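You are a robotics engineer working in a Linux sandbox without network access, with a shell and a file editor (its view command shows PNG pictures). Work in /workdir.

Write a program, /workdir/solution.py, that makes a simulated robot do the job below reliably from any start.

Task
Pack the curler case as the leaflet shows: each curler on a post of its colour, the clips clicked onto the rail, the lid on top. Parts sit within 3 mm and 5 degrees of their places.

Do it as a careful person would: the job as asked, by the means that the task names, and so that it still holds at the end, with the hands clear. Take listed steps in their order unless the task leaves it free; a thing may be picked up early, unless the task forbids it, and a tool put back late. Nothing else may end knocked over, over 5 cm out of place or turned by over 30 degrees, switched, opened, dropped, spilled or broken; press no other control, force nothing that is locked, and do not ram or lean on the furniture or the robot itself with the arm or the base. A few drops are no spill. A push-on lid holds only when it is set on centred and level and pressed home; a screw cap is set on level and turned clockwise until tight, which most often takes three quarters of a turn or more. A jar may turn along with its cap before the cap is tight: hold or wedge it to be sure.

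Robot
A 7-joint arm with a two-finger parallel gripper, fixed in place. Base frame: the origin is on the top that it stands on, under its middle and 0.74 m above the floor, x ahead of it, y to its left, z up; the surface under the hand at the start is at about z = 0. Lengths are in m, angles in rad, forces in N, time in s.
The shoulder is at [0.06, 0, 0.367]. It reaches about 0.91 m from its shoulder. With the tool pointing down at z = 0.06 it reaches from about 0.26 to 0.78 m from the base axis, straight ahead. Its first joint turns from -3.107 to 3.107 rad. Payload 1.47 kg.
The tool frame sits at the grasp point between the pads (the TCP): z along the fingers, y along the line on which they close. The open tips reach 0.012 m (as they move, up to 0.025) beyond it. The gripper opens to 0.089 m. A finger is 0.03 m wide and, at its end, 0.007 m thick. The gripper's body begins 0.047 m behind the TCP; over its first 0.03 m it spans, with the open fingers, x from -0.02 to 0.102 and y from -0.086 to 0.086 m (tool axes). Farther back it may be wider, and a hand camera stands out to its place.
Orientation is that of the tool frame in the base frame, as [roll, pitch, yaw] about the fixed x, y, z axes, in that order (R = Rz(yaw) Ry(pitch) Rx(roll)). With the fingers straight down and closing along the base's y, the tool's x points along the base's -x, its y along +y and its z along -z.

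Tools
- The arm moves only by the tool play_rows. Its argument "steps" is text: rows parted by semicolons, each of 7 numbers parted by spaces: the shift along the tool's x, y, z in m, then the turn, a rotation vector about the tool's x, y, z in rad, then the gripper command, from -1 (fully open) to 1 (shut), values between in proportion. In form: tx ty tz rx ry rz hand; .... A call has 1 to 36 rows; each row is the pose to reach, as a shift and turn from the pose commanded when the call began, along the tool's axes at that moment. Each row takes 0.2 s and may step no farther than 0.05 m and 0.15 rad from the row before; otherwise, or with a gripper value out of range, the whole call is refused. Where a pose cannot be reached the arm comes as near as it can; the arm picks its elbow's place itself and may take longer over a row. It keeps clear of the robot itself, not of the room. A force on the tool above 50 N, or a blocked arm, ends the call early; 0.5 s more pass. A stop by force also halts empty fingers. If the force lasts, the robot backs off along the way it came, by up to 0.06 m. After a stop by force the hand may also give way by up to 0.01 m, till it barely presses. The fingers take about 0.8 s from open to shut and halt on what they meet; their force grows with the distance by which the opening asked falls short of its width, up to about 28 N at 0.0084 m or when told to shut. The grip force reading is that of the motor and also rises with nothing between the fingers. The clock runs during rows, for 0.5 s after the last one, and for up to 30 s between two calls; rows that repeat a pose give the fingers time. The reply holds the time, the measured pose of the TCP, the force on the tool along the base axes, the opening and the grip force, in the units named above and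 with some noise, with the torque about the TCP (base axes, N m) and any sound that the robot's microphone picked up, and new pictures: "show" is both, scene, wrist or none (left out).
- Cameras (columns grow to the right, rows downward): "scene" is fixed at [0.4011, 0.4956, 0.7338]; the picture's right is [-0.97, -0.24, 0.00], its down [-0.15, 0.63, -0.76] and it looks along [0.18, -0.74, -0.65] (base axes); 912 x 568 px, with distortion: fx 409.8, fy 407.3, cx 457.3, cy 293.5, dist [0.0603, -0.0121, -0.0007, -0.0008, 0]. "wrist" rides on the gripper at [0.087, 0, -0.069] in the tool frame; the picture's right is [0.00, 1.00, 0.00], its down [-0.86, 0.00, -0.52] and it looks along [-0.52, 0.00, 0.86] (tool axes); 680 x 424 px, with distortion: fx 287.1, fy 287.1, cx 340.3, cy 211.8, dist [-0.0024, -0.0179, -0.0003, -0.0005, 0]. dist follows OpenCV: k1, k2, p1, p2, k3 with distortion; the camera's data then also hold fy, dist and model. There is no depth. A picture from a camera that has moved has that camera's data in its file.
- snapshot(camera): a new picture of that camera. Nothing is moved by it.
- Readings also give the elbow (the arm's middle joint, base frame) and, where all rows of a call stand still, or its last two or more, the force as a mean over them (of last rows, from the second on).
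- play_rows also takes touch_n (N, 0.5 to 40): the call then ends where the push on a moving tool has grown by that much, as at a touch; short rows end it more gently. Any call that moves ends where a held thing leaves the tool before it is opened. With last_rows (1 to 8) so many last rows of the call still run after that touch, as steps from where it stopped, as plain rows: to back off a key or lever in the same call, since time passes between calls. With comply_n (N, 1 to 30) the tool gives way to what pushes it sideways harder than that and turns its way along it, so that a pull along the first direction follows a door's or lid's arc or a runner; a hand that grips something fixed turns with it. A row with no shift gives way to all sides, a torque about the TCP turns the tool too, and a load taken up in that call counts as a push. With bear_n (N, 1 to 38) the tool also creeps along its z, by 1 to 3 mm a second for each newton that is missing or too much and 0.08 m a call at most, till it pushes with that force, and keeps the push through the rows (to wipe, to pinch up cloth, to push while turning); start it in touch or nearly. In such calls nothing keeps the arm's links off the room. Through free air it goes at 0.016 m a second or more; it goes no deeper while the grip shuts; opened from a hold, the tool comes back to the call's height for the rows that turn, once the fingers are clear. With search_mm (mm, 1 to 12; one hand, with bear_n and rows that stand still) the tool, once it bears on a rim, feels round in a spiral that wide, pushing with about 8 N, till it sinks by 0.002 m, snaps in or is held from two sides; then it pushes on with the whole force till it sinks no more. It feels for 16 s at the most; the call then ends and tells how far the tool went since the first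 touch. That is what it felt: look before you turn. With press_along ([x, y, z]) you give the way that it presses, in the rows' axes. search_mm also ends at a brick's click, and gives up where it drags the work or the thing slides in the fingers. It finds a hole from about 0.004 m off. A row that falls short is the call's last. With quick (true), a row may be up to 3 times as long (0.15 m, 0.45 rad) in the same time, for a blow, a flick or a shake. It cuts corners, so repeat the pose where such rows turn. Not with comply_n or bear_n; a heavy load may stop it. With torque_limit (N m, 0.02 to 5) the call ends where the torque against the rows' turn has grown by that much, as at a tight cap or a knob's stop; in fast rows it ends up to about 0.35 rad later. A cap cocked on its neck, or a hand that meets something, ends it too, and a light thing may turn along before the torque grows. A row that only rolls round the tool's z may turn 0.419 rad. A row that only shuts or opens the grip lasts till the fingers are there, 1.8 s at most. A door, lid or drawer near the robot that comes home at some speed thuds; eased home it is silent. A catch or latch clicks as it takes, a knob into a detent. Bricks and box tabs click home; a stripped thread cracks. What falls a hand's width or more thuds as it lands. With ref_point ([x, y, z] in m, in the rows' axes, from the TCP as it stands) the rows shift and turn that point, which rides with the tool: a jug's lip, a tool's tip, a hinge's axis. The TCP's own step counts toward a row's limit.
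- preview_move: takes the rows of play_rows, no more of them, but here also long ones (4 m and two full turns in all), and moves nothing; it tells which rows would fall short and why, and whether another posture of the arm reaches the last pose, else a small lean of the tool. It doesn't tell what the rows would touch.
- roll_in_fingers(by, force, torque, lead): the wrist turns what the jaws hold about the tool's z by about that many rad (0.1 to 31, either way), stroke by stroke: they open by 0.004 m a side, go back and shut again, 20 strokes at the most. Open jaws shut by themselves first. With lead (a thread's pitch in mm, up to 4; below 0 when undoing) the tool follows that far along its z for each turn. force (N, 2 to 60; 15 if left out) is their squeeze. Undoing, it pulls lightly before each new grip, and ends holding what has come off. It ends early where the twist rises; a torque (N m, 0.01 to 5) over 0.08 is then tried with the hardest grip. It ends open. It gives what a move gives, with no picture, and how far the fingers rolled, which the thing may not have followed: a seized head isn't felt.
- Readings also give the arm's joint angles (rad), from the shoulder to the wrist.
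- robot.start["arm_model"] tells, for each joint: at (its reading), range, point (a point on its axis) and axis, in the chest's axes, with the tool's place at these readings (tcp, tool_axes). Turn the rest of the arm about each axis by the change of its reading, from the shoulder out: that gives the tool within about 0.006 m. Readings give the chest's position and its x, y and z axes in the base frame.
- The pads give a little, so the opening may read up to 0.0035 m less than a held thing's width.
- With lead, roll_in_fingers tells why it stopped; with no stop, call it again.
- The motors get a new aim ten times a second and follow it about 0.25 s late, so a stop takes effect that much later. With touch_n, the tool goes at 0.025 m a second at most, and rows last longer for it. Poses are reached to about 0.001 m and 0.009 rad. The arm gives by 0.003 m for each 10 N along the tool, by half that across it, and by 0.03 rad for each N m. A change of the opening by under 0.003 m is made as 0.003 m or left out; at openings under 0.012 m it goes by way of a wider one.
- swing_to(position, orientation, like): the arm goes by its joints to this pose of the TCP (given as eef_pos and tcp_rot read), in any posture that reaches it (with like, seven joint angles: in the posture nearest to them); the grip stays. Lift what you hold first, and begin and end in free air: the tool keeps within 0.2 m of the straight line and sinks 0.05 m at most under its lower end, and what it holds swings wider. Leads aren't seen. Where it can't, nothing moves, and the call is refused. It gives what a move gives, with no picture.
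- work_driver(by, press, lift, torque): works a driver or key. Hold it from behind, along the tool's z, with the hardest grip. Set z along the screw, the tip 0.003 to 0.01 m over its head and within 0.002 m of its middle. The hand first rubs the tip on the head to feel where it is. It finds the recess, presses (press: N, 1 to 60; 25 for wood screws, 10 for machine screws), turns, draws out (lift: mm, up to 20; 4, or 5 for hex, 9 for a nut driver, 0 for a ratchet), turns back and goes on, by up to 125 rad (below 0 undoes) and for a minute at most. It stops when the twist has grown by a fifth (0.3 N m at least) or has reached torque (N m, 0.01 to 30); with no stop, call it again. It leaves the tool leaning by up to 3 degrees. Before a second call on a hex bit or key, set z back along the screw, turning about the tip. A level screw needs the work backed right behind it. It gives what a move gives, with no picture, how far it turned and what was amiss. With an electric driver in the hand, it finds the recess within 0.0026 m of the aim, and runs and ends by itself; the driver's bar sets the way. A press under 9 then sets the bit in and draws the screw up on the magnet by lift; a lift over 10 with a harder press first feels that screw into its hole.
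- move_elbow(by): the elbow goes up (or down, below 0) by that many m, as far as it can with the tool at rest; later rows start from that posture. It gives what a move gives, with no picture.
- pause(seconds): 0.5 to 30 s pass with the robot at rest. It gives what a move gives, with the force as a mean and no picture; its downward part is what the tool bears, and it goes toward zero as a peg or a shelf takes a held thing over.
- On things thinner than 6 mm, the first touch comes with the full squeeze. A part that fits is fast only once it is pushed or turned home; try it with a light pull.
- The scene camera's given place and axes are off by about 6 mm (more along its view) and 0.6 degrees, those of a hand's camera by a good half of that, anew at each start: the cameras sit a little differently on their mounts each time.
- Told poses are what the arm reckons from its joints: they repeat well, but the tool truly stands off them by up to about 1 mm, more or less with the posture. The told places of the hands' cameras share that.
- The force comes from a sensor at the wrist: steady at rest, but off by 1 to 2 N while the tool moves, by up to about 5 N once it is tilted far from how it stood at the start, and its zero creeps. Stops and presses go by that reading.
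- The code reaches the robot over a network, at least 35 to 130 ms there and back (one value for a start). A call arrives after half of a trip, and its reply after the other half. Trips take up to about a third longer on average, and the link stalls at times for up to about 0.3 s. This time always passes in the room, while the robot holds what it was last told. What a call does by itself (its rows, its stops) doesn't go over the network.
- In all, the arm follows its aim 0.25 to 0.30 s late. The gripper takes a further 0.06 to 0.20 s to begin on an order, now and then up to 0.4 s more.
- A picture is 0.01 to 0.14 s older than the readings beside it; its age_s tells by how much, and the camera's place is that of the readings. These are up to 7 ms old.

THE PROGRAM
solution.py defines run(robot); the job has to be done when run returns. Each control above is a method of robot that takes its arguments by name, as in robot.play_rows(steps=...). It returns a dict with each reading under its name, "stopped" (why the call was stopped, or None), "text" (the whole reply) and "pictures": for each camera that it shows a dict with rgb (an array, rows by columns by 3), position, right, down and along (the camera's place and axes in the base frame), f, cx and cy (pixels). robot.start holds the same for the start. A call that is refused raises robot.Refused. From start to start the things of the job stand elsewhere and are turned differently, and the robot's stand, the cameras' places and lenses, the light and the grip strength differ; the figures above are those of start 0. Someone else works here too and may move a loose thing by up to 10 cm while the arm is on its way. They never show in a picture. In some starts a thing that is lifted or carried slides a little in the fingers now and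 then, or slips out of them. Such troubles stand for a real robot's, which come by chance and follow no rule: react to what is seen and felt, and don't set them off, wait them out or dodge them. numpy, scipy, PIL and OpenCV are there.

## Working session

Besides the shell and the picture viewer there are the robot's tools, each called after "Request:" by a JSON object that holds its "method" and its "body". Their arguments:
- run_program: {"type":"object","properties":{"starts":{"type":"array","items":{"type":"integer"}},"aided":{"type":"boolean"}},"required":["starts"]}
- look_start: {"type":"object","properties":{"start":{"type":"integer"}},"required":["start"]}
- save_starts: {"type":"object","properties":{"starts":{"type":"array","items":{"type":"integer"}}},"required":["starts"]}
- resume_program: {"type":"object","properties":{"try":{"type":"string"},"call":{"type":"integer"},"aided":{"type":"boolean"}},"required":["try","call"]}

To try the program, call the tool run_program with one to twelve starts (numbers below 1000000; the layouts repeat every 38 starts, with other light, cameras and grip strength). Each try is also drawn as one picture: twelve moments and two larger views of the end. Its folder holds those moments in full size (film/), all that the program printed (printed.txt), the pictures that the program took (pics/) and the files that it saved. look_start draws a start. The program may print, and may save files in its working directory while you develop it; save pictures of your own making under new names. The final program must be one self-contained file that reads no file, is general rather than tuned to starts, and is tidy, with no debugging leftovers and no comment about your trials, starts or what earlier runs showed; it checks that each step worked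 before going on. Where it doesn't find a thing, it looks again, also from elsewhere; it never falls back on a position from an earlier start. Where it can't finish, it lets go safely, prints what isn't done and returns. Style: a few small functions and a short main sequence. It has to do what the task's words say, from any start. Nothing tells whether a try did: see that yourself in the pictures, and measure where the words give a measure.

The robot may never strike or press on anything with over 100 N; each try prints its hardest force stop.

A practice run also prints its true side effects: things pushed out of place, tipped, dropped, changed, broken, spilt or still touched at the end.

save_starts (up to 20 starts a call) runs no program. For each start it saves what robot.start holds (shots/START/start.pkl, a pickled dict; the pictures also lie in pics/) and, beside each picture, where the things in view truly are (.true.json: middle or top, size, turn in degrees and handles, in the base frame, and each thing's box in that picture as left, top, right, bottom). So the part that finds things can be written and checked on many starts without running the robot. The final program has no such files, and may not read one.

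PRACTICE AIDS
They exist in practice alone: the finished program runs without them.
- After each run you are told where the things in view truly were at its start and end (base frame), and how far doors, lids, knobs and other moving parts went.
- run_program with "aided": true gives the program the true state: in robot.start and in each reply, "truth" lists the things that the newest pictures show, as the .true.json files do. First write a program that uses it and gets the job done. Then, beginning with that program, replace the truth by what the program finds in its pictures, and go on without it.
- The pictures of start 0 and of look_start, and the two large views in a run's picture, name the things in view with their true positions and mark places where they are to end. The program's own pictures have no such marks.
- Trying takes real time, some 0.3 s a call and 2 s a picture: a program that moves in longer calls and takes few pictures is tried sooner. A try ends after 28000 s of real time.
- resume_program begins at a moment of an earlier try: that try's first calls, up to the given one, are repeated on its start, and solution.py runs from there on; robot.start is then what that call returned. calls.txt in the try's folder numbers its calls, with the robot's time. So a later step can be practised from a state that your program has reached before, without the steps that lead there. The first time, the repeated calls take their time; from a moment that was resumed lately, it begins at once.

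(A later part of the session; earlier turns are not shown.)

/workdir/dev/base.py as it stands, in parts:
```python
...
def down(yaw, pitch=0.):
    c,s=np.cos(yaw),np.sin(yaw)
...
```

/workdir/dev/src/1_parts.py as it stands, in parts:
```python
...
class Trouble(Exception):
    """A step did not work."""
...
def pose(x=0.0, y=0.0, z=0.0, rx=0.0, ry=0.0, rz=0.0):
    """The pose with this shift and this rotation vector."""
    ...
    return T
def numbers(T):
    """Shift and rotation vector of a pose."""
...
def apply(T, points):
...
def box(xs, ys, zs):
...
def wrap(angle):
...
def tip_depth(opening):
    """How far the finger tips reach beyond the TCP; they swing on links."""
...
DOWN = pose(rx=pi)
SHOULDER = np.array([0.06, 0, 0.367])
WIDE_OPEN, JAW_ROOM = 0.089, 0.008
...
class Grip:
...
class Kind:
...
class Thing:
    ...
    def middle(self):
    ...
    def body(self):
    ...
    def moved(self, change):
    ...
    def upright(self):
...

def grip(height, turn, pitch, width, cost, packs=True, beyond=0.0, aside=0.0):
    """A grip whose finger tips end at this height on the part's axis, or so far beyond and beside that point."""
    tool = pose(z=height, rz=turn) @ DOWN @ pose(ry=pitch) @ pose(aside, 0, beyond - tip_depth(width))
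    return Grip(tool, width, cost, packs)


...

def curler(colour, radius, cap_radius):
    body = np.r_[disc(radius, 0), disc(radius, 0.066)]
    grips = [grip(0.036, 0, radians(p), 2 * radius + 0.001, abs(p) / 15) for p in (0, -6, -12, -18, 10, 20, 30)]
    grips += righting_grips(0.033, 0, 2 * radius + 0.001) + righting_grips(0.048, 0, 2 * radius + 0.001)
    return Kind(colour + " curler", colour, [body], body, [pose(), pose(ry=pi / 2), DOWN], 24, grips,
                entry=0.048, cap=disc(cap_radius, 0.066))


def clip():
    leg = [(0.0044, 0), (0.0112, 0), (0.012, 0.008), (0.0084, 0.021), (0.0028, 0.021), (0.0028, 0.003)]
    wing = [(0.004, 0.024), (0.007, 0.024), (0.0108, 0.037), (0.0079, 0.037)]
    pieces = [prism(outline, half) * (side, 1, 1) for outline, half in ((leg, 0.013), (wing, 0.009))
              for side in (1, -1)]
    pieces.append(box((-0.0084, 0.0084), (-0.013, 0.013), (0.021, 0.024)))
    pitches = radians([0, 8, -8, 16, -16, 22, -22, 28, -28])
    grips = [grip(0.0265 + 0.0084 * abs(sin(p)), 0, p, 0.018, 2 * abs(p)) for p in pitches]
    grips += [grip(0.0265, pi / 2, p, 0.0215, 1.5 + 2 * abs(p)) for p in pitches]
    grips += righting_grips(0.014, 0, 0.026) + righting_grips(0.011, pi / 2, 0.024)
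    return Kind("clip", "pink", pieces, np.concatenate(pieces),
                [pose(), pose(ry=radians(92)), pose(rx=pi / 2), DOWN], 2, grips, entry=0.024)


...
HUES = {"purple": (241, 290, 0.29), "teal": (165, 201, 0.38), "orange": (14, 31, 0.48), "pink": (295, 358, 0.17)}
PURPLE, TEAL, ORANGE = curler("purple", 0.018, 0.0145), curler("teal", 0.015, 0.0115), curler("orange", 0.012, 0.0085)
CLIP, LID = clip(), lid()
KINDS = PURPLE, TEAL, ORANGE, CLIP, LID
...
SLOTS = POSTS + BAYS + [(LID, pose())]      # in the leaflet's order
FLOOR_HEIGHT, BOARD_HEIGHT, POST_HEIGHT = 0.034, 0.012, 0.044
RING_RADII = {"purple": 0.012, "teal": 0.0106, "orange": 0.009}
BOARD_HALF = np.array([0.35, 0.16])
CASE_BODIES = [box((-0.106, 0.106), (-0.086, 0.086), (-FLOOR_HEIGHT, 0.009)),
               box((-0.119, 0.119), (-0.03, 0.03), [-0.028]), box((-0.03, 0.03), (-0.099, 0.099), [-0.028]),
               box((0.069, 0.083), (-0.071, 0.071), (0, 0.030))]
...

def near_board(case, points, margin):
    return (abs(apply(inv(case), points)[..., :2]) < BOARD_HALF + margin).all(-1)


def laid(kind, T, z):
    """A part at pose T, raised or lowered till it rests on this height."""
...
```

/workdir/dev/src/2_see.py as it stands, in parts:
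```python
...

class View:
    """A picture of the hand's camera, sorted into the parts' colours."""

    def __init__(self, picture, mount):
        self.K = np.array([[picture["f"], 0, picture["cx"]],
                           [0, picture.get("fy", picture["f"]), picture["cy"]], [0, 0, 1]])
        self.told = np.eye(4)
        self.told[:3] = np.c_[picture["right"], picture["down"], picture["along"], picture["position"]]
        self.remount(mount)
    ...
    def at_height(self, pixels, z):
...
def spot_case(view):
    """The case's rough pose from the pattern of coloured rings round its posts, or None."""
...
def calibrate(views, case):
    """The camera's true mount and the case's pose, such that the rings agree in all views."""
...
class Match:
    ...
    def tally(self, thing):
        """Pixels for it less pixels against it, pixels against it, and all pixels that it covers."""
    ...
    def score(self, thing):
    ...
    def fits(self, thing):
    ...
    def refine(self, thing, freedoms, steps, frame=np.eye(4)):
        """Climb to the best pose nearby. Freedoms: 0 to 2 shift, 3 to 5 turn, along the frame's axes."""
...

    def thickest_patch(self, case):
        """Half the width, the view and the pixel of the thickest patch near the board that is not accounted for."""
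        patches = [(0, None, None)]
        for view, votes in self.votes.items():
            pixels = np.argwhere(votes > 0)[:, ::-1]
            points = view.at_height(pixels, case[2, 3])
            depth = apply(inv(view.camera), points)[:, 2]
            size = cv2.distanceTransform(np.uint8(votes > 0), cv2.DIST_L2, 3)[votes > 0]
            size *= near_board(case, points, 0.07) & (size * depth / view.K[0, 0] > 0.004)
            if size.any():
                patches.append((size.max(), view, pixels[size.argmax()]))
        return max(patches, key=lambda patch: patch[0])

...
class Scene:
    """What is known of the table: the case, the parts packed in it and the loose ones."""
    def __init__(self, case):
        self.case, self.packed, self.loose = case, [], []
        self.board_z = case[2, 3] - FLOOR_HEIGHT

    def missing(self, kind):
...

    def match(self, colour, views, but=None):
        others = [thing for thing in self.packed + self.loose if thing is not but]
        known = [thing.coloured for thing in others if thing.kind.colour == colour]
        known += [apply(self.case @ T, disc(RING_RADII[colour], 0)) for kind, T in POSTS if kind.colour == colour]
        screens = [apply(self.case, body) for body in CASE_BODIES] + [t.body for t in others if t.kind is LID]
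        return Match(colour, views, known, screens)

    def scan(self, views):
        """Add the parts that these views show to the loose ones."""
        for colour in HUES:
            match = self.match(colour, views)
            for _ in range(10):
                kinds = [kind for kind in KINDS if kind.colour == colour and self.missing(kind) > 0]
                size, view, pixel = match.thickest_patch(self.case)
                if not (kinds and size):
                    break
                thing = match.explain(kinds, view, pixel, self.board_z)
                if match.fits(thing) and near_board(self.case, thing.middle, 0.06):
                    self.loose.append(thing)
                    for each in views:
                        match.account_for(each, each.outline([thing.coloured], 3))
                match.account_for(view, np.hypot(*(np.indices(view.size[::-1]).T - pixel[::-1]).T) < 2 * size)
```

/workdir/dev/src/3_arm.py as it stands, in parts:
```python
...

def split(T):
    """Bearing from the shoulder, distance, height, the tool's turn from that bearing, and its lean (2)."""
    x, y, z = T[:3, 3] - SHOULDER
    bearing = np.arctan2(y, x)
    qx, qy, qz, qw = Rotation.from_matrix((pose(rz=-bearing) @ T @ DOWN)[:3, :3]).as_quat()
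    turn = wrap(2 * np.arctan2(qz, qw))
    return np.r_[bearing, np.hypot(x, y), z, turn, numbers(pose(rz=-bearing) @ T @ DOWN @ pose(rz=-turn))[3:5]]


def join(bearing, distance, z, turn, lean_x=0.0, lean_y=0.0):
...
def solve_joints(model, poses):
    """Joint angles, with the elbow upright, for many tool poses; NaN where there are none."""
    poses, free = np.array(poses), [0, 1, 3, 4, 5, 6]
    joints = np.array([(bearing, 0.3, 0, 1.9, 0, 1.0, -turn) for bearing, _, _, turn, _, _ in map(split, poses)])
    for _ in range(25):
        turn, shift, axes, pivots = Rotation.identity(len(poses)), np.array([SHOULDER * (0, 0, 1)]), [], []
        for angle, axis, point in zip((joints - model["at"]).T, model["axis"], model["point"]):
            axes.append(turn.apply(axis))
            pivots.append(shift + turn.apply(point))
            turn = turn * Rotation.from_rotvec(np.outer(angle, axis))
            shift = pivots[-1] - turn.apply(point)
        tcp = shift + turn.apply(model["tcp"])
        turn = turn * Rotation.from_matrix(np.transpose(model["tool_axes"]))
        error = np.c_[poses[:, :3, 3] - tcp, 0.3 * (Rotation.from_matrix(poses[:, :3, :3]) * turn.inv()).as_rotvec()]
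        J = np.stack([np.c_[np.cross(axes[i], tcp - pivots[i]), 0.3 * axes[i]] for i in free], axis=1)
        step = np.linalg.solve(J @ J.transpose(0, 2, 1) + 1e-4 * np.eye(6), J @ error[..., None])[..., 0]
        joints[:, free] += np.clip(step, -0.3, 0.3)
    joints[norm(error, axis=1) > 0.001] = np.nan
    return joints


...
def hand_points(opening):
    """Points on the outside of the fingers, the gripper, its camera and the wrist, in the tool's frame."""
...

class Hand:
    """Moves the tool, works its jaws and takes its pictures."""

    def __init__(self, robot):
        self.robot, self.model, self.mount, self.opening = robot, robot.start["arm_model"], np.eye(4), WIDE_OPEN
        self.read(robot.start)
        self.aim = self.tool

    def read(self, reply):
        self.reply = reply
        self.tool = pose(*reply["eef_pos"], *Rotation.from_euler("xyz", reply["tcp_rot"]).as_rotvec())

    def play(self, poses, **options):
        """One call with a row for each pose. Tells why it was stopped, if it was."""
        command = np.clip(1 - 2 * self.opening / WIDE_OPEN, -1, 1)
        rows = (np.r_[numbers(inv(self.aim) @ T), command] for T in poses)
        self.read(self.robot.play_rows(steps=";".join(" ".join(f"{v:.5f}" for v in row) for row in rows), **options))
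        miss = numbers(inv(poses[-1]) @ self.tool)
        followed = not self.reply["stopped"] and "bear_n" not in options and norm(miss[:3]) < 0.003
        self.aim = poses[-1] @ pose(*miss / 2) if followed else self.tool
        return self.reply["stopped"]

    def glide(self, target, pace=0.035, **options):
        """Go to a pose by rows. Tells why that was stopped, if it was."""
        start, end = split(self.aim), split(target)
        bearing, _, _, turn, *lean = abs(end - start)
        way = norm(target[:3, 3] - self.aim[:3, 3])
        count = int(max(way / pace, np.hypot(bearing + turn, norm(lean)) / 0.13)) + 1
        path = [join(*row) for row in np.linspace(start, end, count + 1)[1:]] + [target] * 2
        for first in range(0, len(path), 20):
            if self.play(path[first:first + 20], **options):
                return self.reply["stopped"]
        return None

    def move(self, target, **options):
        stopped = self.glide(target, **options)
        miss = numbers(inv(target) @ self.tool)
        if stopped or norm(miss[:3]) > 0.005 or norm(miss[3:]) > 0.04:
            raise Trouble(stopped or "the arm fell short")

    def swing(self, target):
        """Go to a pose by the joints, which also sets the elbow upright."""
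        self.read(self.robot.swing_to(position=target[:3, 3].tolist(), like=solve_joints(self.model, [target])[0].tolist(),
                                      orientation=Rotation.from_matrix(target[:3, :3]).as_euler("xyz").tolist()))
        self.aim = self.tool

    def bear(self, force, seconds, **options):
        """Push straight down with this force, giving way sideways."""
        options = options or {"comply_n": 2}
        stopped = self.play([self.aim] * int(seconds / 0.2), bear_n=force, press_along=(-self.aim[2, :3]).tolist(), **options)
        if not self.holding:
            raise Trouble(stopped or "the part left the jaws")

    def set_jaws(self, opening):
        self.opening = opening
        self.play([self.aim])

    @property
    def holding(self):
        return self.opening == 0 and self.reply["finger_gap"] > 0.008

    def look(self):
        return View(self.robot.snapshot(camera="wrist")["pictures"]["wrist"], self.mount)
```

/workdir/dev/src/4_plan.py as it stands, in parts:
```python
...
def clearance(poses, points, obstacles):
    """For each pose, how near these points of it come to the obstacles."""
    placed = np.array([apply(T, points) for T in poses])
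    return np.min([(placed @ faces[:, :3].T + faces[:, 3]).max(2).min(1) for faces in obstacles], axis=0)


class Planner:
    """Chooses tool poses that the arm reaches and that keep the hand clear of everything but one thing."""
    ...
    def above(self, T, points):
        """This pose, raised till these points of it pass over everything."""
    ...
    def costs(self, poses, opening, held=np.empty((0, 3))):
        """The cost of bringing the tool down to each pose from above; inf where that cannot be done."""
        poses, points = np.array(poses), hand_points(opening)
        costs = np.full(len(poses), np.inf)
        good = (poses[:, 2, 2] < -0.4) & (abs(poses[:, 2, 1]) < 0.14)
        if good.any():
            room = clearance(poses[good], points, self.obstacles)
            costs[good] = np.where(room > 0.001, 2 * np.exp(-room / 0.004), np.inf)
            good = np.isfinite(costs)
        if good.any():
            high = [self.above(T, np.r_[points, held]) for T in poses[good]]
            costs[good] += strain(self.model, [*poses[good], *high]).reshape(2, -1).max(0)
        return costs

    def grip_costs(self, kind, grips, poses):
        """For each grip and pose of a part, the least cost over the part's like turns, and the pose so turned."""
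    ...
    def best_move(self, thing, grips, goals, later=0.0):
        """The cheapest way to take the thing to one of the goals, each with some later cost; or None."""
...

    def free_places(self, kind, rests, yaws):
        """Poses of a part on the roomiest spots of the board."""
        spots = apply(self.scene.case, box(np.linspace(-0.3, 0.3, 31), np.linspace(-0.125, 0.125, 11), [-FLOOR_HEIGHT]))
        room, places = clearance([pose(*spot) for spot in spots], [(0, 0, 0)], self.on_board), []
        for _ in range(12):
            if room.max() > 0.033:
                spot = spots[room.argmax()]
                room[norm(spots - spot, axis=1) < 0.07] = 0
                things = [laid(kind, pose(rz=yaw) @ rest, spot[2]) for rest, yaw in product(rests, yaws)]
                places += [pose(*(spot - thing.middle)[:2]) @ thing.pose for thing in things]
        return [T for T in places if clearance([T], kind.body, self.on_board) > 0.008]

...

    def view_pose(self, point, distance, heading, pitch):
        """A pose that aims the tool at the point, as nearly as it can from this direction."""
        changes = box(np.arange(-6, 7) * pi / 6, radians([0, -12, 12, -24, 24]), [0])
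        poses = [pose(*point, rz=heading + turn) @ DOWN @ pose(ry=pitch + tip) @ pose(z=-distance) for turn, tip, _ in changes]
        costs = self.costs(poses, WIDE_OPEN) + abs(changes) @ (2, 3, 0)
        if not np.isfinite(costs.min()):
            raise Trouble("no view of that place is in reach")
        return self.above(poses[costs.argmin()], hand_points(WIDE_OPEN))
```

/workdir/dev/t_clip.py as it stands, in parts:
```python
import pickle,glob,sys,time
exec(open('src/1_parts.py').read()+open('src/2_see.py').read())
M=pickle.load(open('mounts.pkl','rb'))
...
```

```bash
cd /workdir/dev; python - <<'E'
s=open('src/1_parts.py').read()
a=s.index('def grip('); b=s.index('def curler(')
s=s[:a]+'''def packing_grip(height, turn, pitch, width, cost):
    """A grip from above whose finger tips end at this height on the part's axis."""
    return Grip(pose(z=height, rz=turn) @ DOWN @ pose(ry=pitch) @ pose(z=-tip_depth(width)), width, cost, True)


def righting_grips(body, height, closing, width):
    """Grips all round one line of closing, for a fallen part: as deep as may be without reaching past it."""
    grips, sides = [], np.r_[np.eye(3), -np.eye(3)]
    for pitch in np.arange(24) * pi / 12:
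        options = []
        for aside, beyond in product(np.linspace(-0.009, 0.009, 7), np.linspace(-0.003, 0.009, 7)):
            tips = pose(z=height) @ closing @ pose(ry=pitch) @ pose(aside, 0, beyond)
            ahead = sides[sides @ tips[:3, 2] > 0.2].T
            if ((apply(tips, box((-0.015, 0.015), [0], [0])) @ ahead).max(0) < (body @ ahead).max(0) - 0.0025).all():
                options.append(Grip(tips @ pose(z=-tip_depth(width)), width, 2 - 100 * beyond + 30 * abs(aside), False))
        grips += sorted(options, key=lambda grip: grip.cost)[:1]
    return grips


'''+s[b:]
s=s.replace("grips = [grip(","grips = [packing_grip(").replace("grips += [grip(","grips += [packing_grip(")
s=s.replace("grips += righting_grips(0.033, 0, 2 * radius + 0.001) + righting_grips(0.048, 0, 2 * radius + 0.001)",
 "grips += righting_grips(body, 0.04, pose(), 2 * radius + 0.001) + righting_grips(body, 0.033, pose(rx=pi / 2), 0.066)[:6]")
s=s.replace('''    grips += righting_grips(0.014, 0, 0.026) + righting_grips(0.011, pi / 2, 0.024)
    return Kind("clip", "pink", pieces, np.concatenate(pieces),
                [pose(), pose(ry=radians(92)), pose(rx=pi / 2), DOWN], 2, grips, entry=0.024)
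''','''    body = np.concatenate(pieces)
    for height, closing, width in ((0.014, pose(), 0.026), (0.011, pose(rz=pi / 2), 0.024), (0.0185, pose(rx=pi / 2), 0.037)):
        grips += righting_grips(body, height, closing, width)
    return Kind("clip", "pink", pieces, body, [pose(), pose(ry=radians(92)), pose(rx=pi / 2), DOWN], 2, grips, entry=0.024)
''')
open('src/1_parts.py','w').write(s)
s=open('src/4_plan.py').read()
s=s.replace('''    placed = np.array([apply(T, points) for T in poses])
    return np.min([(placed @ faces[:, :3].T + faces[:, 3]).max(2).min(1) for faces in obstacles], axis=0)
''','''    placed = (np.array(poses) @ np.insert(points, 3, 1, axis=1).T).transpose(1, 0, 2).reshape(4, -1)
    return np.min([(faces @ placed).max(0) for faces in obstacles], axis=0).reshape(len(poses), -1).min(1)
''')
open('src/4_plan.py','w').write(s)
s=open('src/3_arm.py').read()
s=s.replace('''    qx, qy, qz, qw = Rotation.from_matrix((pose(rz=-bearing) @ T @ DOWN)[:3, :3]).as_quat()
    turn = wrap(2 * np.arctan2(qz, qw))
''','''    turn = wrap(heading(T) - bearing)
''')
s=s.replace('''def split(T):''','''def heading(T):
    """Where the tool's x would point if the tool were set straight down."""
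    return np.arctan2(T[..., 1, 0] + T[..., 0, 1], T[..., 0, 0] - T[..., 1, 1])


def split(T):''')
s=s.replace('''    joints = np.array([(bearing, 0.3, 0, 1.9, 0, 1.0, -turn) for bearing, _, _, turn, _, _ in map(split, poses)])
''','''    joints = np.tile([0, 0.3, 0, 1.9, 0, 1.0, 0], (len(poses), 1))
    joints[:, 0] = np.arctan2(poses[:, 1, 3], poses[:, 0, 3] - SHOULDER[0])
    joints[:, 6] = wrap(joints[:, 0] - heading(poses))
''')
open('src/3_arm.py','w').write(s)
E
export OMP_NUM_THREADS=1; python t_ik.py | head -8; (python t_plan2.py 1 0 0 2 4 7 > a.txt &  python t_plan2.py 2 1 9 9 10 12 > b.txt; wait); cat a.txt b.txt
```

```text
2.449293598294706e-16
2.4552614700322645e-16
3.3306690738754696e-16
2.7755575615628914e-16
4.440892098500626e-16
0.01514887809753418
[[ 0.07 -0.07  0.    3.23  0.   -0.02  0.07   inf]
 [ 0.08 -0.07  0.    3.16  0.05  0.16  0.03   inf]
slot 0 purple curler [0.22 0.01]
   3s purple c 5.11 w 66 [0.22 0.01] hd   71 p -15 cl 1.9 j[ 2.8 -1.1  0.3 -0.3] -> [ 0.08 -0.12] hd   67 p  15 cl 9.1 j[ 2.3  0.8  0.3 -2.1] lying
   0s purple c 1.98 w 37 [ 0.07 -0.13] hd  -23 p -30 cl 3.4 j[1.7 0.1 1.1 0.2] -> [-0.08 -0.14] hd -120 p  60 cl 17.3 j[ 0.9 -0.8  1.7  2.4] UP
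       pack: True
slot 0 purple curler [0.22 0.02]
   2s None
slot 0 purple curler [ 0.29 -0.09]
   0s purple c 1.98 w 37 [ 0.3 -0.1] hd  119 p -30 cl 3.4 j[ 2.7 -1.2  0.6 -0.2] -> [-0.08 -0.14] hd -120 p  60 cl 17.3 j[ 0.9 -0.8  1.7  2.4] UP
       pack: True
slot 0 purple curler [ 0.29 -0.1 ]
   4s purple c 4.22 w 37 [ 0.29 -0.1 ] hd  -17 p -15 cl 6.2 j[2.6 0.4 0.4 0.3] -> [ 0.3  -0.12] hd  -45 p -15 cl 4.3 j[2.6 0.7 0.4 0.5] lying
   0s purple c 2.01 w 37 [ 0.32 -0.12] hd  135 p -45 cl 3.7 j[ 2.6 -1.4  0.8 -0.1] -> [-0.08 -0.14] hd -120 p  45 cl 16.6 j[ 1.2 -0.7  1.4  2.4] UP
       pack: True
slot 2 purple curler [0.22 0.04]
   3s purple c 5.31 w 37 [0.23 0.04] hd  -86 p -15 cl 2.3 j[2.9 1.2 0.3 0.2] -> [ 0.3  -0.12] hd  -45 p -15 cl 4.3 j[2.6 0.7 0.4 0.5] lying
   0s purple c 2.01 w 37 [ 0.32 -0.12] hd  135 p -45 cl 3.7 j[ 2.6 -1.4  0.8 -0.1] -> [-0.08 -0.14] hd -120 p  45 cl 16.6 j[ 1.2 -0.7  1.4  2.4] UP
       pack: True
slot 2 purple curler [0.22 0.05]
   4s purple c 4.43 w 66 [0.22 0.05] hd   -9 p -15 cl 3.7 j[ 2.8 -0.   0.3 -0. ] -> [ 0.3  -0.12] hd  113 p -15 cl 8.2 j[ 2.6 -1.   0.3 -0.5] lying
   0s purple c 1.98 w 37 [ 0.29 -0.14] hd   23 p -30 cl 3.4 j[2.2 0.  0.9 0. ] -> [-0.08 -0.14] hd -120 p  60 cl 17.3 j[ 0.9 -0.8  1.7  2.4] UP
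       pack: True
slot 4 teal curler [ 0.24 -0.05]
   4s None
slot 4 teal curler [ 0.27 -0.08]
   5s teal c c 4.95 w 66 [ 0.26 -0.09] hd    9 p -45 cl 2.9 j[2.1 0.1 1.2 0. ] -> [ 0.16 -0.12] hd  113 p  15 cl 12.2 j[ 2.4  0.6  0.5 -2.5] lying
   0s teal c c 2.00 w 31 [ 0.16 -0.14] hd   23 p -45 cl 4.8 j[ 1.7 -0.2  1.4 -0.1] -> [-0.08 -0.14] hd -120 p  45 cl 17.1 j[ 1.2 -0.7  1.4  2.4] UP
       pack: True
slot 7 orange curler [ 0.23 -0.04]
   9s orange c 5.12 w 66 [ 0.23 -0.04] hd -105 p -30 cl 6.7 j[2.7 1.5 0.5 0.2] -> [ 0.28 -0.12] hd   23 p -15 cl 8.8 j[ 2.5 -0.   0.5 -0. ] lying
   0s orange c 2.49 w 25 [ 0.27 -0.12] hd  -67 p -30 cl 3.3 j[2.5 1.  0.6 0.3] -> [-0.07 -0.14] hd -105 p  60 cl 15.9 j[ 1.3 -1.   1.4  2.5] UP
       pack: True
slot 7 orange curler [ 0.24 -0.02]
   0s orange c 2.74 w 25 [ 0.23 -0.02] hd  -53 p -30 cl 2.3 j[2.6 0.6 0.7 0.2] -> [-0.07 -0.14] hd -105 p  60 cl 15.9 j[ 1.3 -1.   1.4  2.5] UP
       pack: True
slot 1 purple curler [ 0.32 -0.11]
   4s purple c 3.77 w 66 [ 0.32 -0.11] hd   -8 p -15 cl 10.2 j[2.6 0.3 0.4 0.2] -> [ 0.3  -0.13] hd  113 p -15 cl 10.2 j[ 2.6 -1.   0.3 -0.5] lying
   0s purple c 1.98 w 37 [ 0.29 -0.14] hd   23 p -30 cl 3.4 j[2.2 0.  0.9 0. ] -> [-0.08 -0.14] hd -120 p  60 cl 17.3 j[ 0.9 -0.8  1.7  2.4] UP
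       pack: True
slot 1 purple curler [ 0.32 -0.11]
   0s purple c 1.98 w 37 [ 0.34 -0.12] hd   99 p -30 cl 3.4 j[ 2.5 -0.8  0.7 -0.3] -> [-0.08 -0.14] hd -120 p  60 cl 17.3 j[ 0.9 -0.8  1.7  2.4] UP
       pack: True
slot 9 clip [-0.3  -0.11]
   8s None
slot 9 clip [-0.33 -0.13]
   8s clip   c 7.72 w 24 [-0.31 -0.13] hd  -23 p  30 cl 3.0 j[ 1.1 -0.   0.3  0. ] -> [ 0.21 -0.12] hd  112 p  30 cl 3.0 j[ 2.4  0.8  0.7 -2.7] lying
   0s clip   c 3.84 w 24 [ 0.23 -0.13] hd  112 p -30 cl 3.7 j[ 2.5 -1.2  0.6 -0.4] -> [-0.07 -0.14] hd  -90 p  60 cl 3.9 j[ 1.6 -1.2  1.2  2.6] UP
       pack: True
slot 9 clip [-0.19 -0.06]
   8s None
slot 9 clip [-0.18 -0.14]
   1s clip   c 3.72 w 26 [-0.18 -0.15] hd   73 p -32 cl 3.4 j[ 1.  -0.6  1.1 -1.1] -> [-0.07 -0.14] hd -113 p  60 cl 4.3 j[ 1.  -0.9  1.5  2.5] UP
       pack: True
slot 10 clip [-0.13 -0.09]
   8s None
slot 10 clip [-0.19 -0.13]
   10s clip   c 6.14 w 37 [-0.19 -0.13] hd  -39 p   0 cl 4.8 j[1.2 0.  0.9 0.4] -> [-0.1  -0.12] hd   23 p   0 cl 4.8 j[ 1.7  0.   0.6 -0.7] lying
   0s clip   c 3.84 w 24 [-0.11 -0.12] hd  -68 p -30 cl 3.7 j[1.  0.4 1.3 0.6] -> [-0.17 -0.14] hd  -90 p  60 cl 3.9 j[ 1.2 -1.2  1.2  2.4] UP
       pack: True
slot 12 clip [-0.29 -0.13]
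   0s clip   c 3.69 w 26 [-0.27 -0.14] hd  -58 p  47 cl 3.1 j[ 1.2 -1.4  0.5  2. ] -> [ 0.29 -0.14] hd   -0 p -45 cl 5.8 j[2.  0.2 1.2 0.1] UP
       pack: True
slot 12 clip [-0.33 -0.14]
   10s clip   c 7.78 w 37 [-0.32 -0.14] hd  -37 p  30 cl 4.1 j[ 0.9 -0.4  0.4  0.6] -> [ 0.2  -0.12] hd  112 p  30 cl 4.1 j[ 2.4  0.8  0.7 -2.7] lying
   1s clip   c 3.84 w 24 [ 0.22 -0.13] hd   22 p -30 cl 3.7 j[ 2.1 -0.1  0.9 -0.1] -> [-0.19 -0.14] hd  -90 p  60 cl 3.9 j[ 1.1 -1.2  1.2  2.3] UP
       pack: True
```

```bash
cd /workdir/dev; python - <<'E'
s=open('src/4_plan.py').read()
s=s.replace("good = (poses[:, 2, 2] < -0.4) & (abs(poses[:, 2, 1]) < 0.14)","good = (poses[:, 2, 2] < -0.4) & (abs(poses[:, 2, 1]) < 0.3)")
s=s.replace("costs[good] = np.where(room > 0.001, 2 * np.exp(-room / 0.004), np.inf)","costs[good] = np.where(room > 0.001, 2 * np.exp(-room / 0.004) + 10 * abs(poses[good, 2, 1]), np.inf)")
a=s.index('    def free_places'); b=s.index('    def view_pose')
s=s[:a]+'''    def free_places(self, kind, rests, yaws, shun):
        """Poses of a part on the roomiest spots of the board, away from the things to shun."""
        spots = box(np.linspace(-0.31, 0.31, 32), np.linspace(-0.125, 0.125, 11), [-FLOOR_HEIGHT])
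        room, spots, places = (BOARD_HALF - abs(spots[:, :2])).min(1), apply(self.scene.case, spots), []
        room = np.minimum(room, clearance([pose(*spot) for spot in spots], [(0, 0, 0)], self.on_board))
        for thing in shun:
            room[norm(spots - thing.middle, axis=1) < 0.13] = 0
        while room.max() > max(0.033, kind.body[:, 1].max() + 0.012):
            spot = spots[room.argmax()]
            room[norm(spots - spot, axis=1) < 0.075] = 0
            things = [laid(kind, pose(rz=yaw) @ rest, spot[2]) for rest, yaw in product(rests, yaws)]
            places += [pose(*(spot - thing.middle)[:2]) @ thing.pose for thing in things]
        return [T for T in places if clearance([T], kind.body, self.on_board) > 0.008]

    def clear_away(self, thing, shun=()):
        """A way to stand the thing on a free spot or, failing that, to lay it where it can be stood up from."""
        kind, yaws = thing.kind, self.case_yaw + np.arange(16) * pi / 8
        standing = self.free_places(kind, [pose()], yaws[:max(1, 16 // kind.symmetry)], shun)
        lying = self.free_places(kind, [T for T in kind.rests if abs(T[2, 2]) < 0.5], yaws, shun)
        move = self.best_move(thing, kind.grips, standing)
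        if move or not (standing and lying):
            return move
        stand = self.grip_costs(kind, kind.grips, standing)[0].min(1, keepdims=True)
        return self.best_move(thing, kind.grips, lying, (self.grip_costs(kind, kind.grips, lying)[0] + stand).min(0))

'''+s[b:]
s=s.replace("self.case_yaw","self.scene.yaw")
s+='''

def choose_move(hand, scene, kind, slot):
    """Pack a part if one can be packed; else move one that has fallen, is awkward to reach or is in the way."""
    strayed = [t for t in scene.loose if (abs(apply(inv(scene.case), t.middle)[:2]) < TRAY_HALF).all()]
    things = strayed or [thing for thing in scene.loose if thing.kind is kind]
    if not things:
        raise Trouble(f"no {kind.name} is to be seen")
    grips = [grip for grip in kind.grips if grip.packs]
    moves = [Planner(hand, scene, t).best_move(t, grips, [slot]) for t in things if t.kind is kind and t.upright]
    if any(moves):
        return min(filter(None, moves), key=lambda move: move.cost)
    others = sorted(set(scene.loose) - set(things), key=lambda t: norm(t.body - things[0].middle, axis=1).min())
    for thing in things + others[:4]:
        move = Planner(hand, scene, thing).clear_away(thing, things if thing in others else ())
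        if move:
            return move
    raise Trouble(f"the {things[0].kind.name} cannot be gripped where it lies")
'''
open('src/4_plan.py','w').write(s)
s=open('src/1_parts.py').read()
s=s.replace("BOARD_HALF = np.array([0.35, 0.16])","BOARD_HALF, TRAY_HALF = np.array([0.35, 0.16]), np.array([0.106, 0.086])")
open('src/1_parts.py','w').write(s)
s=open('src/2_see.py').read()
s=s.replace('''        self.board_z = case[2, 3] - FLOOR_HEIGHT
''','''        self.board_z, self.yaw = case[2, 3] - FLOOR_HEIGHT, np.arctan2(case[1, 0], case[0, 0])

    def open_slots(self):
        slots = [(kind, self.case @ T) for kind, T in SLOTS]
        return [(kind, T) for kind, T in slots
                if not any(t.kind is kind and norm(t.pose[:3, 3] - T[:3, 3]) < 0.01 for t in self.packed)]
''')
s+='''
    def recheck(self, thing, view):
        """The loose thing as this view shows it; it and its neighbours must be where they were."""
        match = self.match(thing.kind.colour, [view], but=thing)
        round_from_above = thing.upright and thing.kind.cap is not None
        seen = match.refine(thing, (0, 1) if round_from_above else (0, 1, 5), FINE_STEPS)
        shift, turn = norm(seen.middle - thing.middle), norm(numbers(seen.pose @ inv(thing.pose))[3:])
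        if not match.fits(seen) or shift > 0.006 or turn > 0.2:
            raise Trouble(f"the {thing.kind.name} is no longer where it was")
        for colour in HUES if not self.just_surveyed else ():
            size, _, pixel = self.match(colour, [view]).thickest_patch(self.case, 0)
            if size and norm(view.at_height(pixel, thing.middle[2]) - thing.middle) < 0.13:
                raise Trouble(f"something {colour} has turned up near the {thing.kind.name}")
        return seen

    def confirm(self, things, views):
        """Strike those off the packed things that the views do not show in their places."""
        for thing in things:
            match = self.match(thing.kind.colour, views, but=thing)
            seen = match.refine(thing, (0, 1, 2) if len(views) > 1 else (0, 1), FINE_STEPS)
            if not match.fits(seen) or norm(seen.middle - thing.middle) > 0.003:
                self.packed.remove(thing)
                raise Trouble(f"a {thing.kind.name} is not in its place")
'''
s=s.replace("def thickest_patch(self, case):","def thickest_patch(self, case, margin):").replace("near_board(case, points, 0.07)","near_board(case, points, margin)").replace("match.thickest_patch(self.case)","match.thickest_patch(self.case, 0.07)")
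s=s.replace("self.case, self.packed, self.loose = case, [], []","self.case, self.packed, self.loose, self.just_surveyed = case, [], [], False")
s=s.replace("class View:","FINE_STEPS = 0.002, 0.001, 0.0005, 0.00025\n\n\nclass View:")
open('src/2_see.py','w').write(s)

s=open('src/3_arm.py').read()
a=s.index('class Hand')
s=s[:a]+'''class Hand:
    """Moves the tool, works its jaws and takes its pictures."""

    def __init__(self, robot):
        self.robot, self.model, self.mount, self.opening = robot, robot.start["arm_model"], np.eye(4), WIDE_OPEN
        self.read(robot.start)
        self.aim = self.tool

    def read(self, reply):
        self.reply = reply
        self.tool = pose(*reply["eef_pos"], *Rotation.from_euler("xyz", reply["tcp_rot"]).as_rotvec())

    def call(self, control, **arguments):
        try:
            self.read(control(**arguments))
        except self.robot.Refused as refusal:
            raise Trouble(f"the robot refused a move: {refusal}") from refusal

    def play(self, poses, **options):
        """One call with a row for each pose. Tells why it was stopped, if it was."""
        command = np.clip(1 - 2 * self.opening / WIDE_OPEN, -1, 1)
        rows = (np.r_[numbers(inv(self.aim) @ T), command] for T in poses)
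        self.call(self.robot.play_rows, steps=";".join(" ".join(f"{v:.5f}" for v in row) for row in rows), **options)
        miss = numbers(inv(poses[-1]) @ self.tool)
        followed = not self.reply["stopped"] and "bear_n" not in options and norm(miss[:3]) < 0.003
        self.aim = poses[-1] @ pose(*miss / 2) if followed else self.tool
        return self.reply["stopped"]

    def glide(self, target, pace=0.03, **options):
        """Go to a pose by rows. Tells why that was stopped, if it was."""
        start, end = split(self.aim), split(target)
        bearing, _, _, turn, *lean = abs(end - start)
        way = norm(target[:3, 3] - self.aim[:3, 3])
        count = int(max(way / pace, np.hypot(bearing + turn, norm(lean)) / 0.12)) + 1
        path = [join(*row) for row in np.linspace(start, end, count + 1)[1:]] + [target] * 2
        for first in range(0, len(path), 22):
            if self.play(path[first:first + 22], **options):
                return self.reply["stopped"]
        return None

    def is_at(self, target):
        miss = numbers(inv(target) @ self.tool)
        return norm(miss[:3]) < 0.005 and norm(miss[3:]) < 0.04

    def move(self, target, **options):
        stopped = self.glide(target, **options)
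        if stopped or not self.is_at(target):
            raise Trouble(stopped or "the arm fell short")

    def swing(self, target):
        """Go to a pose by the joints, which also sets the elbow upright."""
        joints = solve_joints(self.model, [target])[0]
        if np.isnan(joints).any():
            raise Trouble("a pose is out of reach")
        self.call(self.robot.swing_to, position=target[:3, 3].tolist(), like=joints.tolist(),
                  orientation=Rotation.from_matrix(target[:3, :3]).as_euler("xyz").tolist())
        self.aim = self.tool

    def travel(self, target):
        """Go to a pose in free air, and arrive with the elbow upright."""
        stopped = self.glide(target)
        if stopped:
            raise Trouble(stopped)
        if not self.is_at(target) or abs(self.reply["joint angles"][2]) > 0.3:
            self.swing(pose(z=0.05) @ target)
            self.move(target)

    def bear(self, force, seconds, **options):
        """Push straight down with this force; unless told otherwise, give way sideways."""
        self.play([self.aim] * round(seconds / 0.2), bear_n=force, press_along=(-self.aim[2, :3]).tolist(),
                  **(options or {"comply_n": 2}))

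    def set_jaws(self, opening):
        self.opening = opening
        self.play([self.aim])

    @property
    def holding(self):
        return self.opening == 0 and self.reply["finger_gap"] > 0.008

    def look(self):
        return View(self.robot.snapshot(camera="wrist")["pictures"]["wrist"], self.mount)
'''
open('src/3_arm.py','w').write(s)
E
cat > src/5_job.py <<'E'


# ---------------------------------------------------------------- the job

def look_at(hand, scene, point, distance, yaw, pitch=0.0):
    hand.travel(Planner(hand, scene).view_pose(point, distance, yaw, pitch))
    return hand.look()


def look_round(hand, scene, point, distance=0.12, pitches=(0.0,)):
    """Close views of a point from three sides."""
    bearing = split(pose(*point))[0]
    turns = np.array([-1.75, 0, 1.75]) * (-1 if split(hand.aim)[3] > 0 else 1)
    return [look_at(hand, scene, point, distance, bearing + turn, pitch if turn else -pitch)
            for turn, pitch in product(turns, pitches)]


def find_case(hand):
    """Sweep the table for the case, then measure its pose and the camera's mount from close by."""
    hand.glide(pose(z=max(0, 0.38 - hand.tool[2, 3])) @ hand.aim)
    for distance, bearing in product((0.40, 0.52, 0.32), (0, -0.7, 0.7, -1.4, 1.4)):
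        hand.swing(join(bearing, distance, 0, 0) @ pose(ry=0.4))
        case = spot_case(hand.look())
        if case is not None:
            try:
                views = look_round(hand, Scene(case), apply(case, (-0.018, 0, 0)), 0.135, (0.0, 0.42))
                hand.mount, case = calibrate(views, case)
                return Scene(case)
            except Trouble:
                hand.glide(pose(z=0.2) @ hand.aim)
    raise Trouble("the case is not to be seen")


def survey(hand, scene):
    """Map the loose parts afresh, and look closely at any that has fallen or moved."""
    hand.set_jaws(WIDE_OPEN)
    before, views = scene.loose, []
    for stations in SURVEY_STATIONS:
        views += [look_at(hand, scene, apply(scene.case, (x, y, -FLOOR_HEIGHT)), 0.25, scene.yaw + turn, 0.2)
                  for x, y, turn in stations]
        scene.loose = []
        scene.scan(views)
        if not any(scene.missing(kind) for kind in KINDS):
            break
    for thing in list(scene.loose):
        if not thing.upright or before and min(norm(old.middle - thing.middle) for old in before) > 0.005:
            views = look_round(hand, scene, thing.middle)
            scene.loose.remove(thing)
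            scene.scan(views)
    scene.just_surveyed = True


def backed_off(T, height):
    """The tool's pose so much higher, on a line that keeps a part between the jaws."""
    way = np.array([0, 0, 1]) - T[2, 1] * T[:3, 1]
    return pose(*way * height / way[2]) @ T


def pick_up(hand, scene, planner, move):
    """Come down on the thing, checking on the way that it is still there, and grip it. Gives its pose in the hand."""
    thing, grip, to_start = move.thing, move.grip, inv(move.thing.pose) @ move.start
    points = hand_points(grip.width + JAW_ROOM)
    hand.set_jaws(grip.width + JAW_ROOM)
    hand.travel(planner.above(move.start @ grip.tool, points))
    over = thing.body[:, 2].max() + 0.01 - apply(move.start @ grip.tool, points)[:, 2].min()
    for _ in range(2):
        seen = scene.recheck(thing, hand.look())
        pick = seen.pose @ to_start @ grip.tool
        hand.move(backed_off(pick, over), touch_n=TOUCH)
    hand.move(pick, touch_n=TOUCH)
    hand.set_jaws(0)
    if abs(hand.reply["finger_gap"] - grip.width) > 0.004:
        hand.set_jaws(grip.width + JAW_ROOM)
        raise Trouble(f"the jaws did not close on the {thing.kind.name} as they should")
    centred = numbers(inv(hand.tool) @ pick) * (1, 0, 1, 0, 1, 0)
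    return pose(*centred) @ inv(grip.tool)


def check_hold(hand, scene, thing, held):
    """The thing's pose in the hand, allowing for any slide that a picture shows."""
    view, expected = hand.look(), Thing(thing.kind, hand.tool @ held)
    match = scene.match(thing.kind.colour, [view], but=thing, screens=[expected.coloured])
    seen = expected
    for freedoms, frame in (((2,), np.eye(4)), ((0, 2, 4), hand.tool)):
        slid = match.refine(seen, freedoms, FINE_STEPS, frame)
        if match.score(slid) > 1.03 * match.score(seen):
            seen = slid
    if not match.fits(seen):
        raise Trouble(f"the {thing.kind.name} is askew in the jaws")
    return inv(hand.tool) @ seen.pose


def click_home(hand):
    """Press a clip ever harder till it snaps."""
    for force in (15, 22, 28, 33, 38):
        hand.bear(force, 1.2)
        if "snap" in hand.reply["text"] or "click" in hand.reply["text"]:
            return
    raise Trouble("the clip did not click")


def seat(hand, kind, held, goal):
    """Ease the held part into its place in the case, feeling for it if it catches."""
    def short():
        if not hand.holding:
            raise Trouble(f"the {kind.name} slipped from the jaws")
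        return (hand.tool @ held)[2, 3] - goal[2, 3]

    seconds = 2 + kind.entry / 0.016
    hand.bear(9, seconds)
    if short() > 0.004:
        hand.bear(9, 1, search_mm=5)
        hand.bear(9, seconds)
    if short() > 0.007:
        raise Trouble(f"the {kind.name} does not go in")
    if kind is CLIP:
        click_home(hand)
    if kind is LID:
        hand.bear(20, 1.6)


def let_go(hand, planner):
    """Take the load off, open the jaws and rise clear."""
    if hand.holding:
        hand.bear(1, 1.2, comply_n=1.5)
        hand.set_jaws(hand.reply["finger_gap"] + JAW_ROOM)
    hand.glide(backed_off(hand.aim, 0.03), pace=0.01)
    hand.glide(planner.above(hand.aim, hand_points(hand.opening)))


def carry_out(hand, scene, move, packing):
    """Take a thing to its goal. If that fails while it is held, put it back where it came from."""
    def over(T):
        return planner.above(T, np.r_[hand_points(move.grip.width), apply(held, kind.body)])

    def lower(goal, height):
        hand.travel(over(goal @ inv(held)))
        hand.glide(pose(z=height) @ goal @ inv(held), touch_n=TOUCH)

    planner, kind = Planner(hand, scene, move.thing), move.thing.kind
    try:
        held = pick_up(hand, scene, planner, move)
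        hand.move(over(hand.aim), pace=0.015)
        hand.travel(over(move.goal @ inv(held)))
        held = check_hold(hand, scene, move.thing, held)
        lower(move.goal, kind.entry if packing else 0.005)
        if packing:
            seat(hand, kind, held, move.goal)
        else:
            hand.bear(3, 1.6)
    except Trouble:
        if hand.holding:
            hand.bear(1, 1.2)
            hand.glide(over(hand.aim), pace=0.015)
            lower(move.start, 0.005)
            hand.bear(3, 1.6)
        raise
    finally:
        scene.loose.remove(move.thing)
        let_go(hand, planner)


def take_step(hand, scene):
    """Make one move toward filling the next open slot, and check it."""
    kind, slot = scene.open_slots()[0]
    if kind is LID:
        scene.confirm(list(scene.packed), look_round(hand, scene, scene.case[:3, 3], 0.18))
    move = choose_move(hand, scene, kind, slot)
    packing = norm(move.goal[:3, 3] - slot[:3, 3]) < 0.001
    carry_out(hand, scene, move, packing)
    scene.just_surveyed = False
    placed = Thing(move.thing.kind, move.goal)
    if packing:
        scene.packed.append(placed)
        scene.confirm([placed], look_round(hand, scene, placed.middle) if kind is LID else [hand.look()])
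    else:
        views = look_round(hand, scene, placed.middle)
        scene.scan(views)


def pack(hand, scene):
    """Fill the slots in their order. After any trouble, look at everything afresh."""
    stale = True
    for _ in range(MOST_STEPS):
        try:
            if stale:
                survey(hand, scene)
            stale = False
            take_step(hand, scene)
        except Trouble as trouble:
            print(f"Looking again: {trouble}")
            stale = True
        if not scene.open_slots():
            return


def run(robot):
    hand = Hand(robot)
    try:
        scene = find_case(hand)
    except Trouble as trouble:
        print(f"Nothing is packed: {trouble}")
        return
    pack(hand, scene)
    left = [kind.name for kind, _ in scene.open_slots()]
    print("Not packed: " + ", ".join(left) if left else "The case is packed.")
E
python - <<'E'
s=open('/workdir/dev/src/5_job.py').read()
s=s.replace('''def look_at(''','''TOUCH, MOST_STEPS = 6, 40
SURVEY_STATIONS = [[(x * side, 0, side * pi / 2) for side in (1, -1) for x in (-0.22, 0, 0.22)],
                   [(x * side, 0.13 * side, side * pi / 2) for side in (1, -1) for x in (-0.33, -0.11, 0.11, 0.33)]]


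def look_at(''',1)
open('/workdir/dev/src/5_job.py','w').write(s)
s=open('/workdir/dev/src/2_see.py').read()
s=s.replace("def match(self, colour, views, but=None):","def match(self, colour, views, but=None, screens=None):")
s=s.replace('''        screens = [apply(self.case, body) for body in CASE_BODIES] + [t.body for t in others if t.kind is LID]
''','''        if screens is None:
            screens = [apply(self.case, body) for body in CASE_BODIES] + [t.body for t in others if t.kind is LID]
''')
open('/workdir/dev/src/2_see.py','w').write(s)
E
cat > src/dbg.py <<'E'


# ======== debug wrapper
import pickle, time, traceback, sys
np.set_printoptions(suppress=True, linewidth=200)
_L = None; _truth = [None]; _n = [0]; _calls = [0]
def log(*a):
    global _L
    if _L is None: _L = open('log.txt', 'w')
    print(*a, file=_L, flush=True)
def _kind(n): return PURPLE if 'purple' in n else TEAL if 'teal' in n else ORANGE if 'orange' in n else CLIP if 'clip' in n else LID if 'lid' in n else None
def _centre(t):
    b = t.kind.body; return apply(t.pose, (b.min(0) + b.max(0)) / 2)
def _desc(t):
    T = t.pose; c = _centre(t)
    s = '%-6s %s tilt %.1f yaw %.1f' % (t.kind.name[:6], (c * 1000).round(1), np.degrees(np.arccos(np.clip(T[2, 2], -1, 1))), np.degrees(np.arctan2(T[1, 0], T[0, 0]) if abs(T[2, 2]) > .9 else np.arctan2(T[1, 2], T[0, 2])))
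    tr = [x for x in _truth[0] or [] if _kind(x['name']) is t.kind]
    if tr:
        x = min(tr, key=lambda x: norm(c - x['centre']))
        s += '  ERR %s true tilt %s yaw %s' % (((c - x['centre']) * 1000).round(1), x['tilt'], x['yaw'])
    return s
def _patch(owner, name, after):
    g = globals(); f = g[name] if owner is None else getattr(owner, name)
    def w(*a, **k):
        t0 = time.process_time()
        try: r = f(*a, **k)
        except Trouble as e:
            log('!!', name, 'Trouble:', e); raise
        after(r, time.process_time() - t0, *a, **k); return r
    if owner is None: g[name] = w
    else: setattr(owner, name, w)
def _look(self):
    r = self.robot.snapshot(camera="wrist"); _truth[0] = r.get('truth'); _n[0] += 1; _calls[0] += 1
    log('  look', _n[0]); v = View(r["pictures"]["wrist"], self.mount); v.n = _n[0]; return v
Hand.look = _look
_STD = ('time', 'eef_pos', 'tcp_rot', 'ft_force', 'moment', 'finger_gap', 'grasp_force', 'joint angles', 'elbow', 'chest position', 'chest axes')
def _call(r, dt, h, control, **k):
    _calls[0] += 1; R = h.reply; st = k.pop('steps', None)
    extra = [l for l in R['text'].split('\n') if l.split(':')[0] not in _STD and not l.startswith('joints allow')]
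    log('    c%d t%.0f' % (_calls[0], R['time']), 'swing' if st is None else 'r%d' % (st.count(';') + 1), {a: b for a, b in k.items() if a.endswith(('_n', 'mm'))} or '', (np.array(R['eef_pos']) * 1000).round(1), 'F', R['ft_force'], 'gap', R['finger_gap'], 'j', np.round(R['joint angles'][2:], 2), ' | '.join(extra))
_patch(Hand, 'call', _call)
_patch(None, 'calibrate', lambda r, dt, *a: log('CAL mount', (numbers(r[0]) * 1000).round(2).tolist(), 'case', (numbers(r[1]) * 1000).round(2).tolist()))
_patch(Scene, 'scan', lambda r, dt, s, v: log('SCAN %.0fs views' % dt, [x.n for x in v], 'missing', [s.missing(k) for k in KINDS], ''.join('\n      ' + _desc(t) for t in s.loose)))
_patch(Scene, 'recheck', lambda r, dt, s, t, v: log('  RECHECK', _desc(r), 'shift %.1f' % (1000 * norm(r.middle - t.middle))))
def _conf(r, dt, s, things, views):
    for t in things:
        m = s.match(t.kind.colour, views, but=t); f = m.refine(t, (0, 1, 2) if len(views) > 1 else (0, 1), FINE_STEPS); n, a, ar = m.tally(f)
        log('  CONFIRM', _desc(t), 'seen', ((f.middle - t.middle) * 1000).round(1), 'q %.2f/%.2f' % (n / ar, a / ar))
_patch(Scene, 'confirm', _conf)
def _mv(m, dt, h, s, k, slot):
    d = lambda T: '%s hd %.0f p %.0f r %.0f' % ((T[:3, 3] * 1000).round(0), np.degrees(heading(T)), np.degrees(np.arcsin(T[2, 0])), np.degrees(np.arcsin(T[2, 1])))
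    log('MOVE %.0fs #%d cost %.2f w %.0f' % (dt, len(s.packed), m.cost, m.grip.width * 1000), _desc(m.thing), '\n    ', d(m.start @ m.grip.tool), '->', d(m.goal @ m.grip.tool), 'pack' if norm(m.goal[:3, 3] - slot[:3, 3]) < .001 else 'STAND' if m.goal[2, 2] > .9 else 'LAY')
_patch(None, 'choose_move', _mv)
_patch(None, 'check_hold', lambda r, dt, h, s, t, held: log('  HOLD', _desc(Thing(t.kind, h.tool @ r)), 'slide', (numbers(inv(held) @ r) * 1000).round(1)))
_patch(None, 'seat', lambda r, dt, h, k, held, goal: log('  SEAT off', (numbers(inv(goal) @ h.tool @ held) * 1000).round(1)))
for _f in ('pick_up', 'take_step', 'survey', 'click_home'): _patch(None, _f, lambda *a, **k: None)
E
cat > build.sh <<'E'
#!/bin/sh
cd /workdir/dev
cat src/[0-9]_*.py > ../solution.py
[ "$1" = dbg ] && cat src/dbg.py >> ../solution.py
[ -n "$2" ] && cat src/$2.py >> ../solution.py
python -c "exec(open('/workdir/solution.py').read())" && wc -l ../solution.py
E
chmod +x build.sh; ./build.sh dbg; rm -f ../runs/00[34568]*/*.pkl
```

```text
1003 ../solution.py
```

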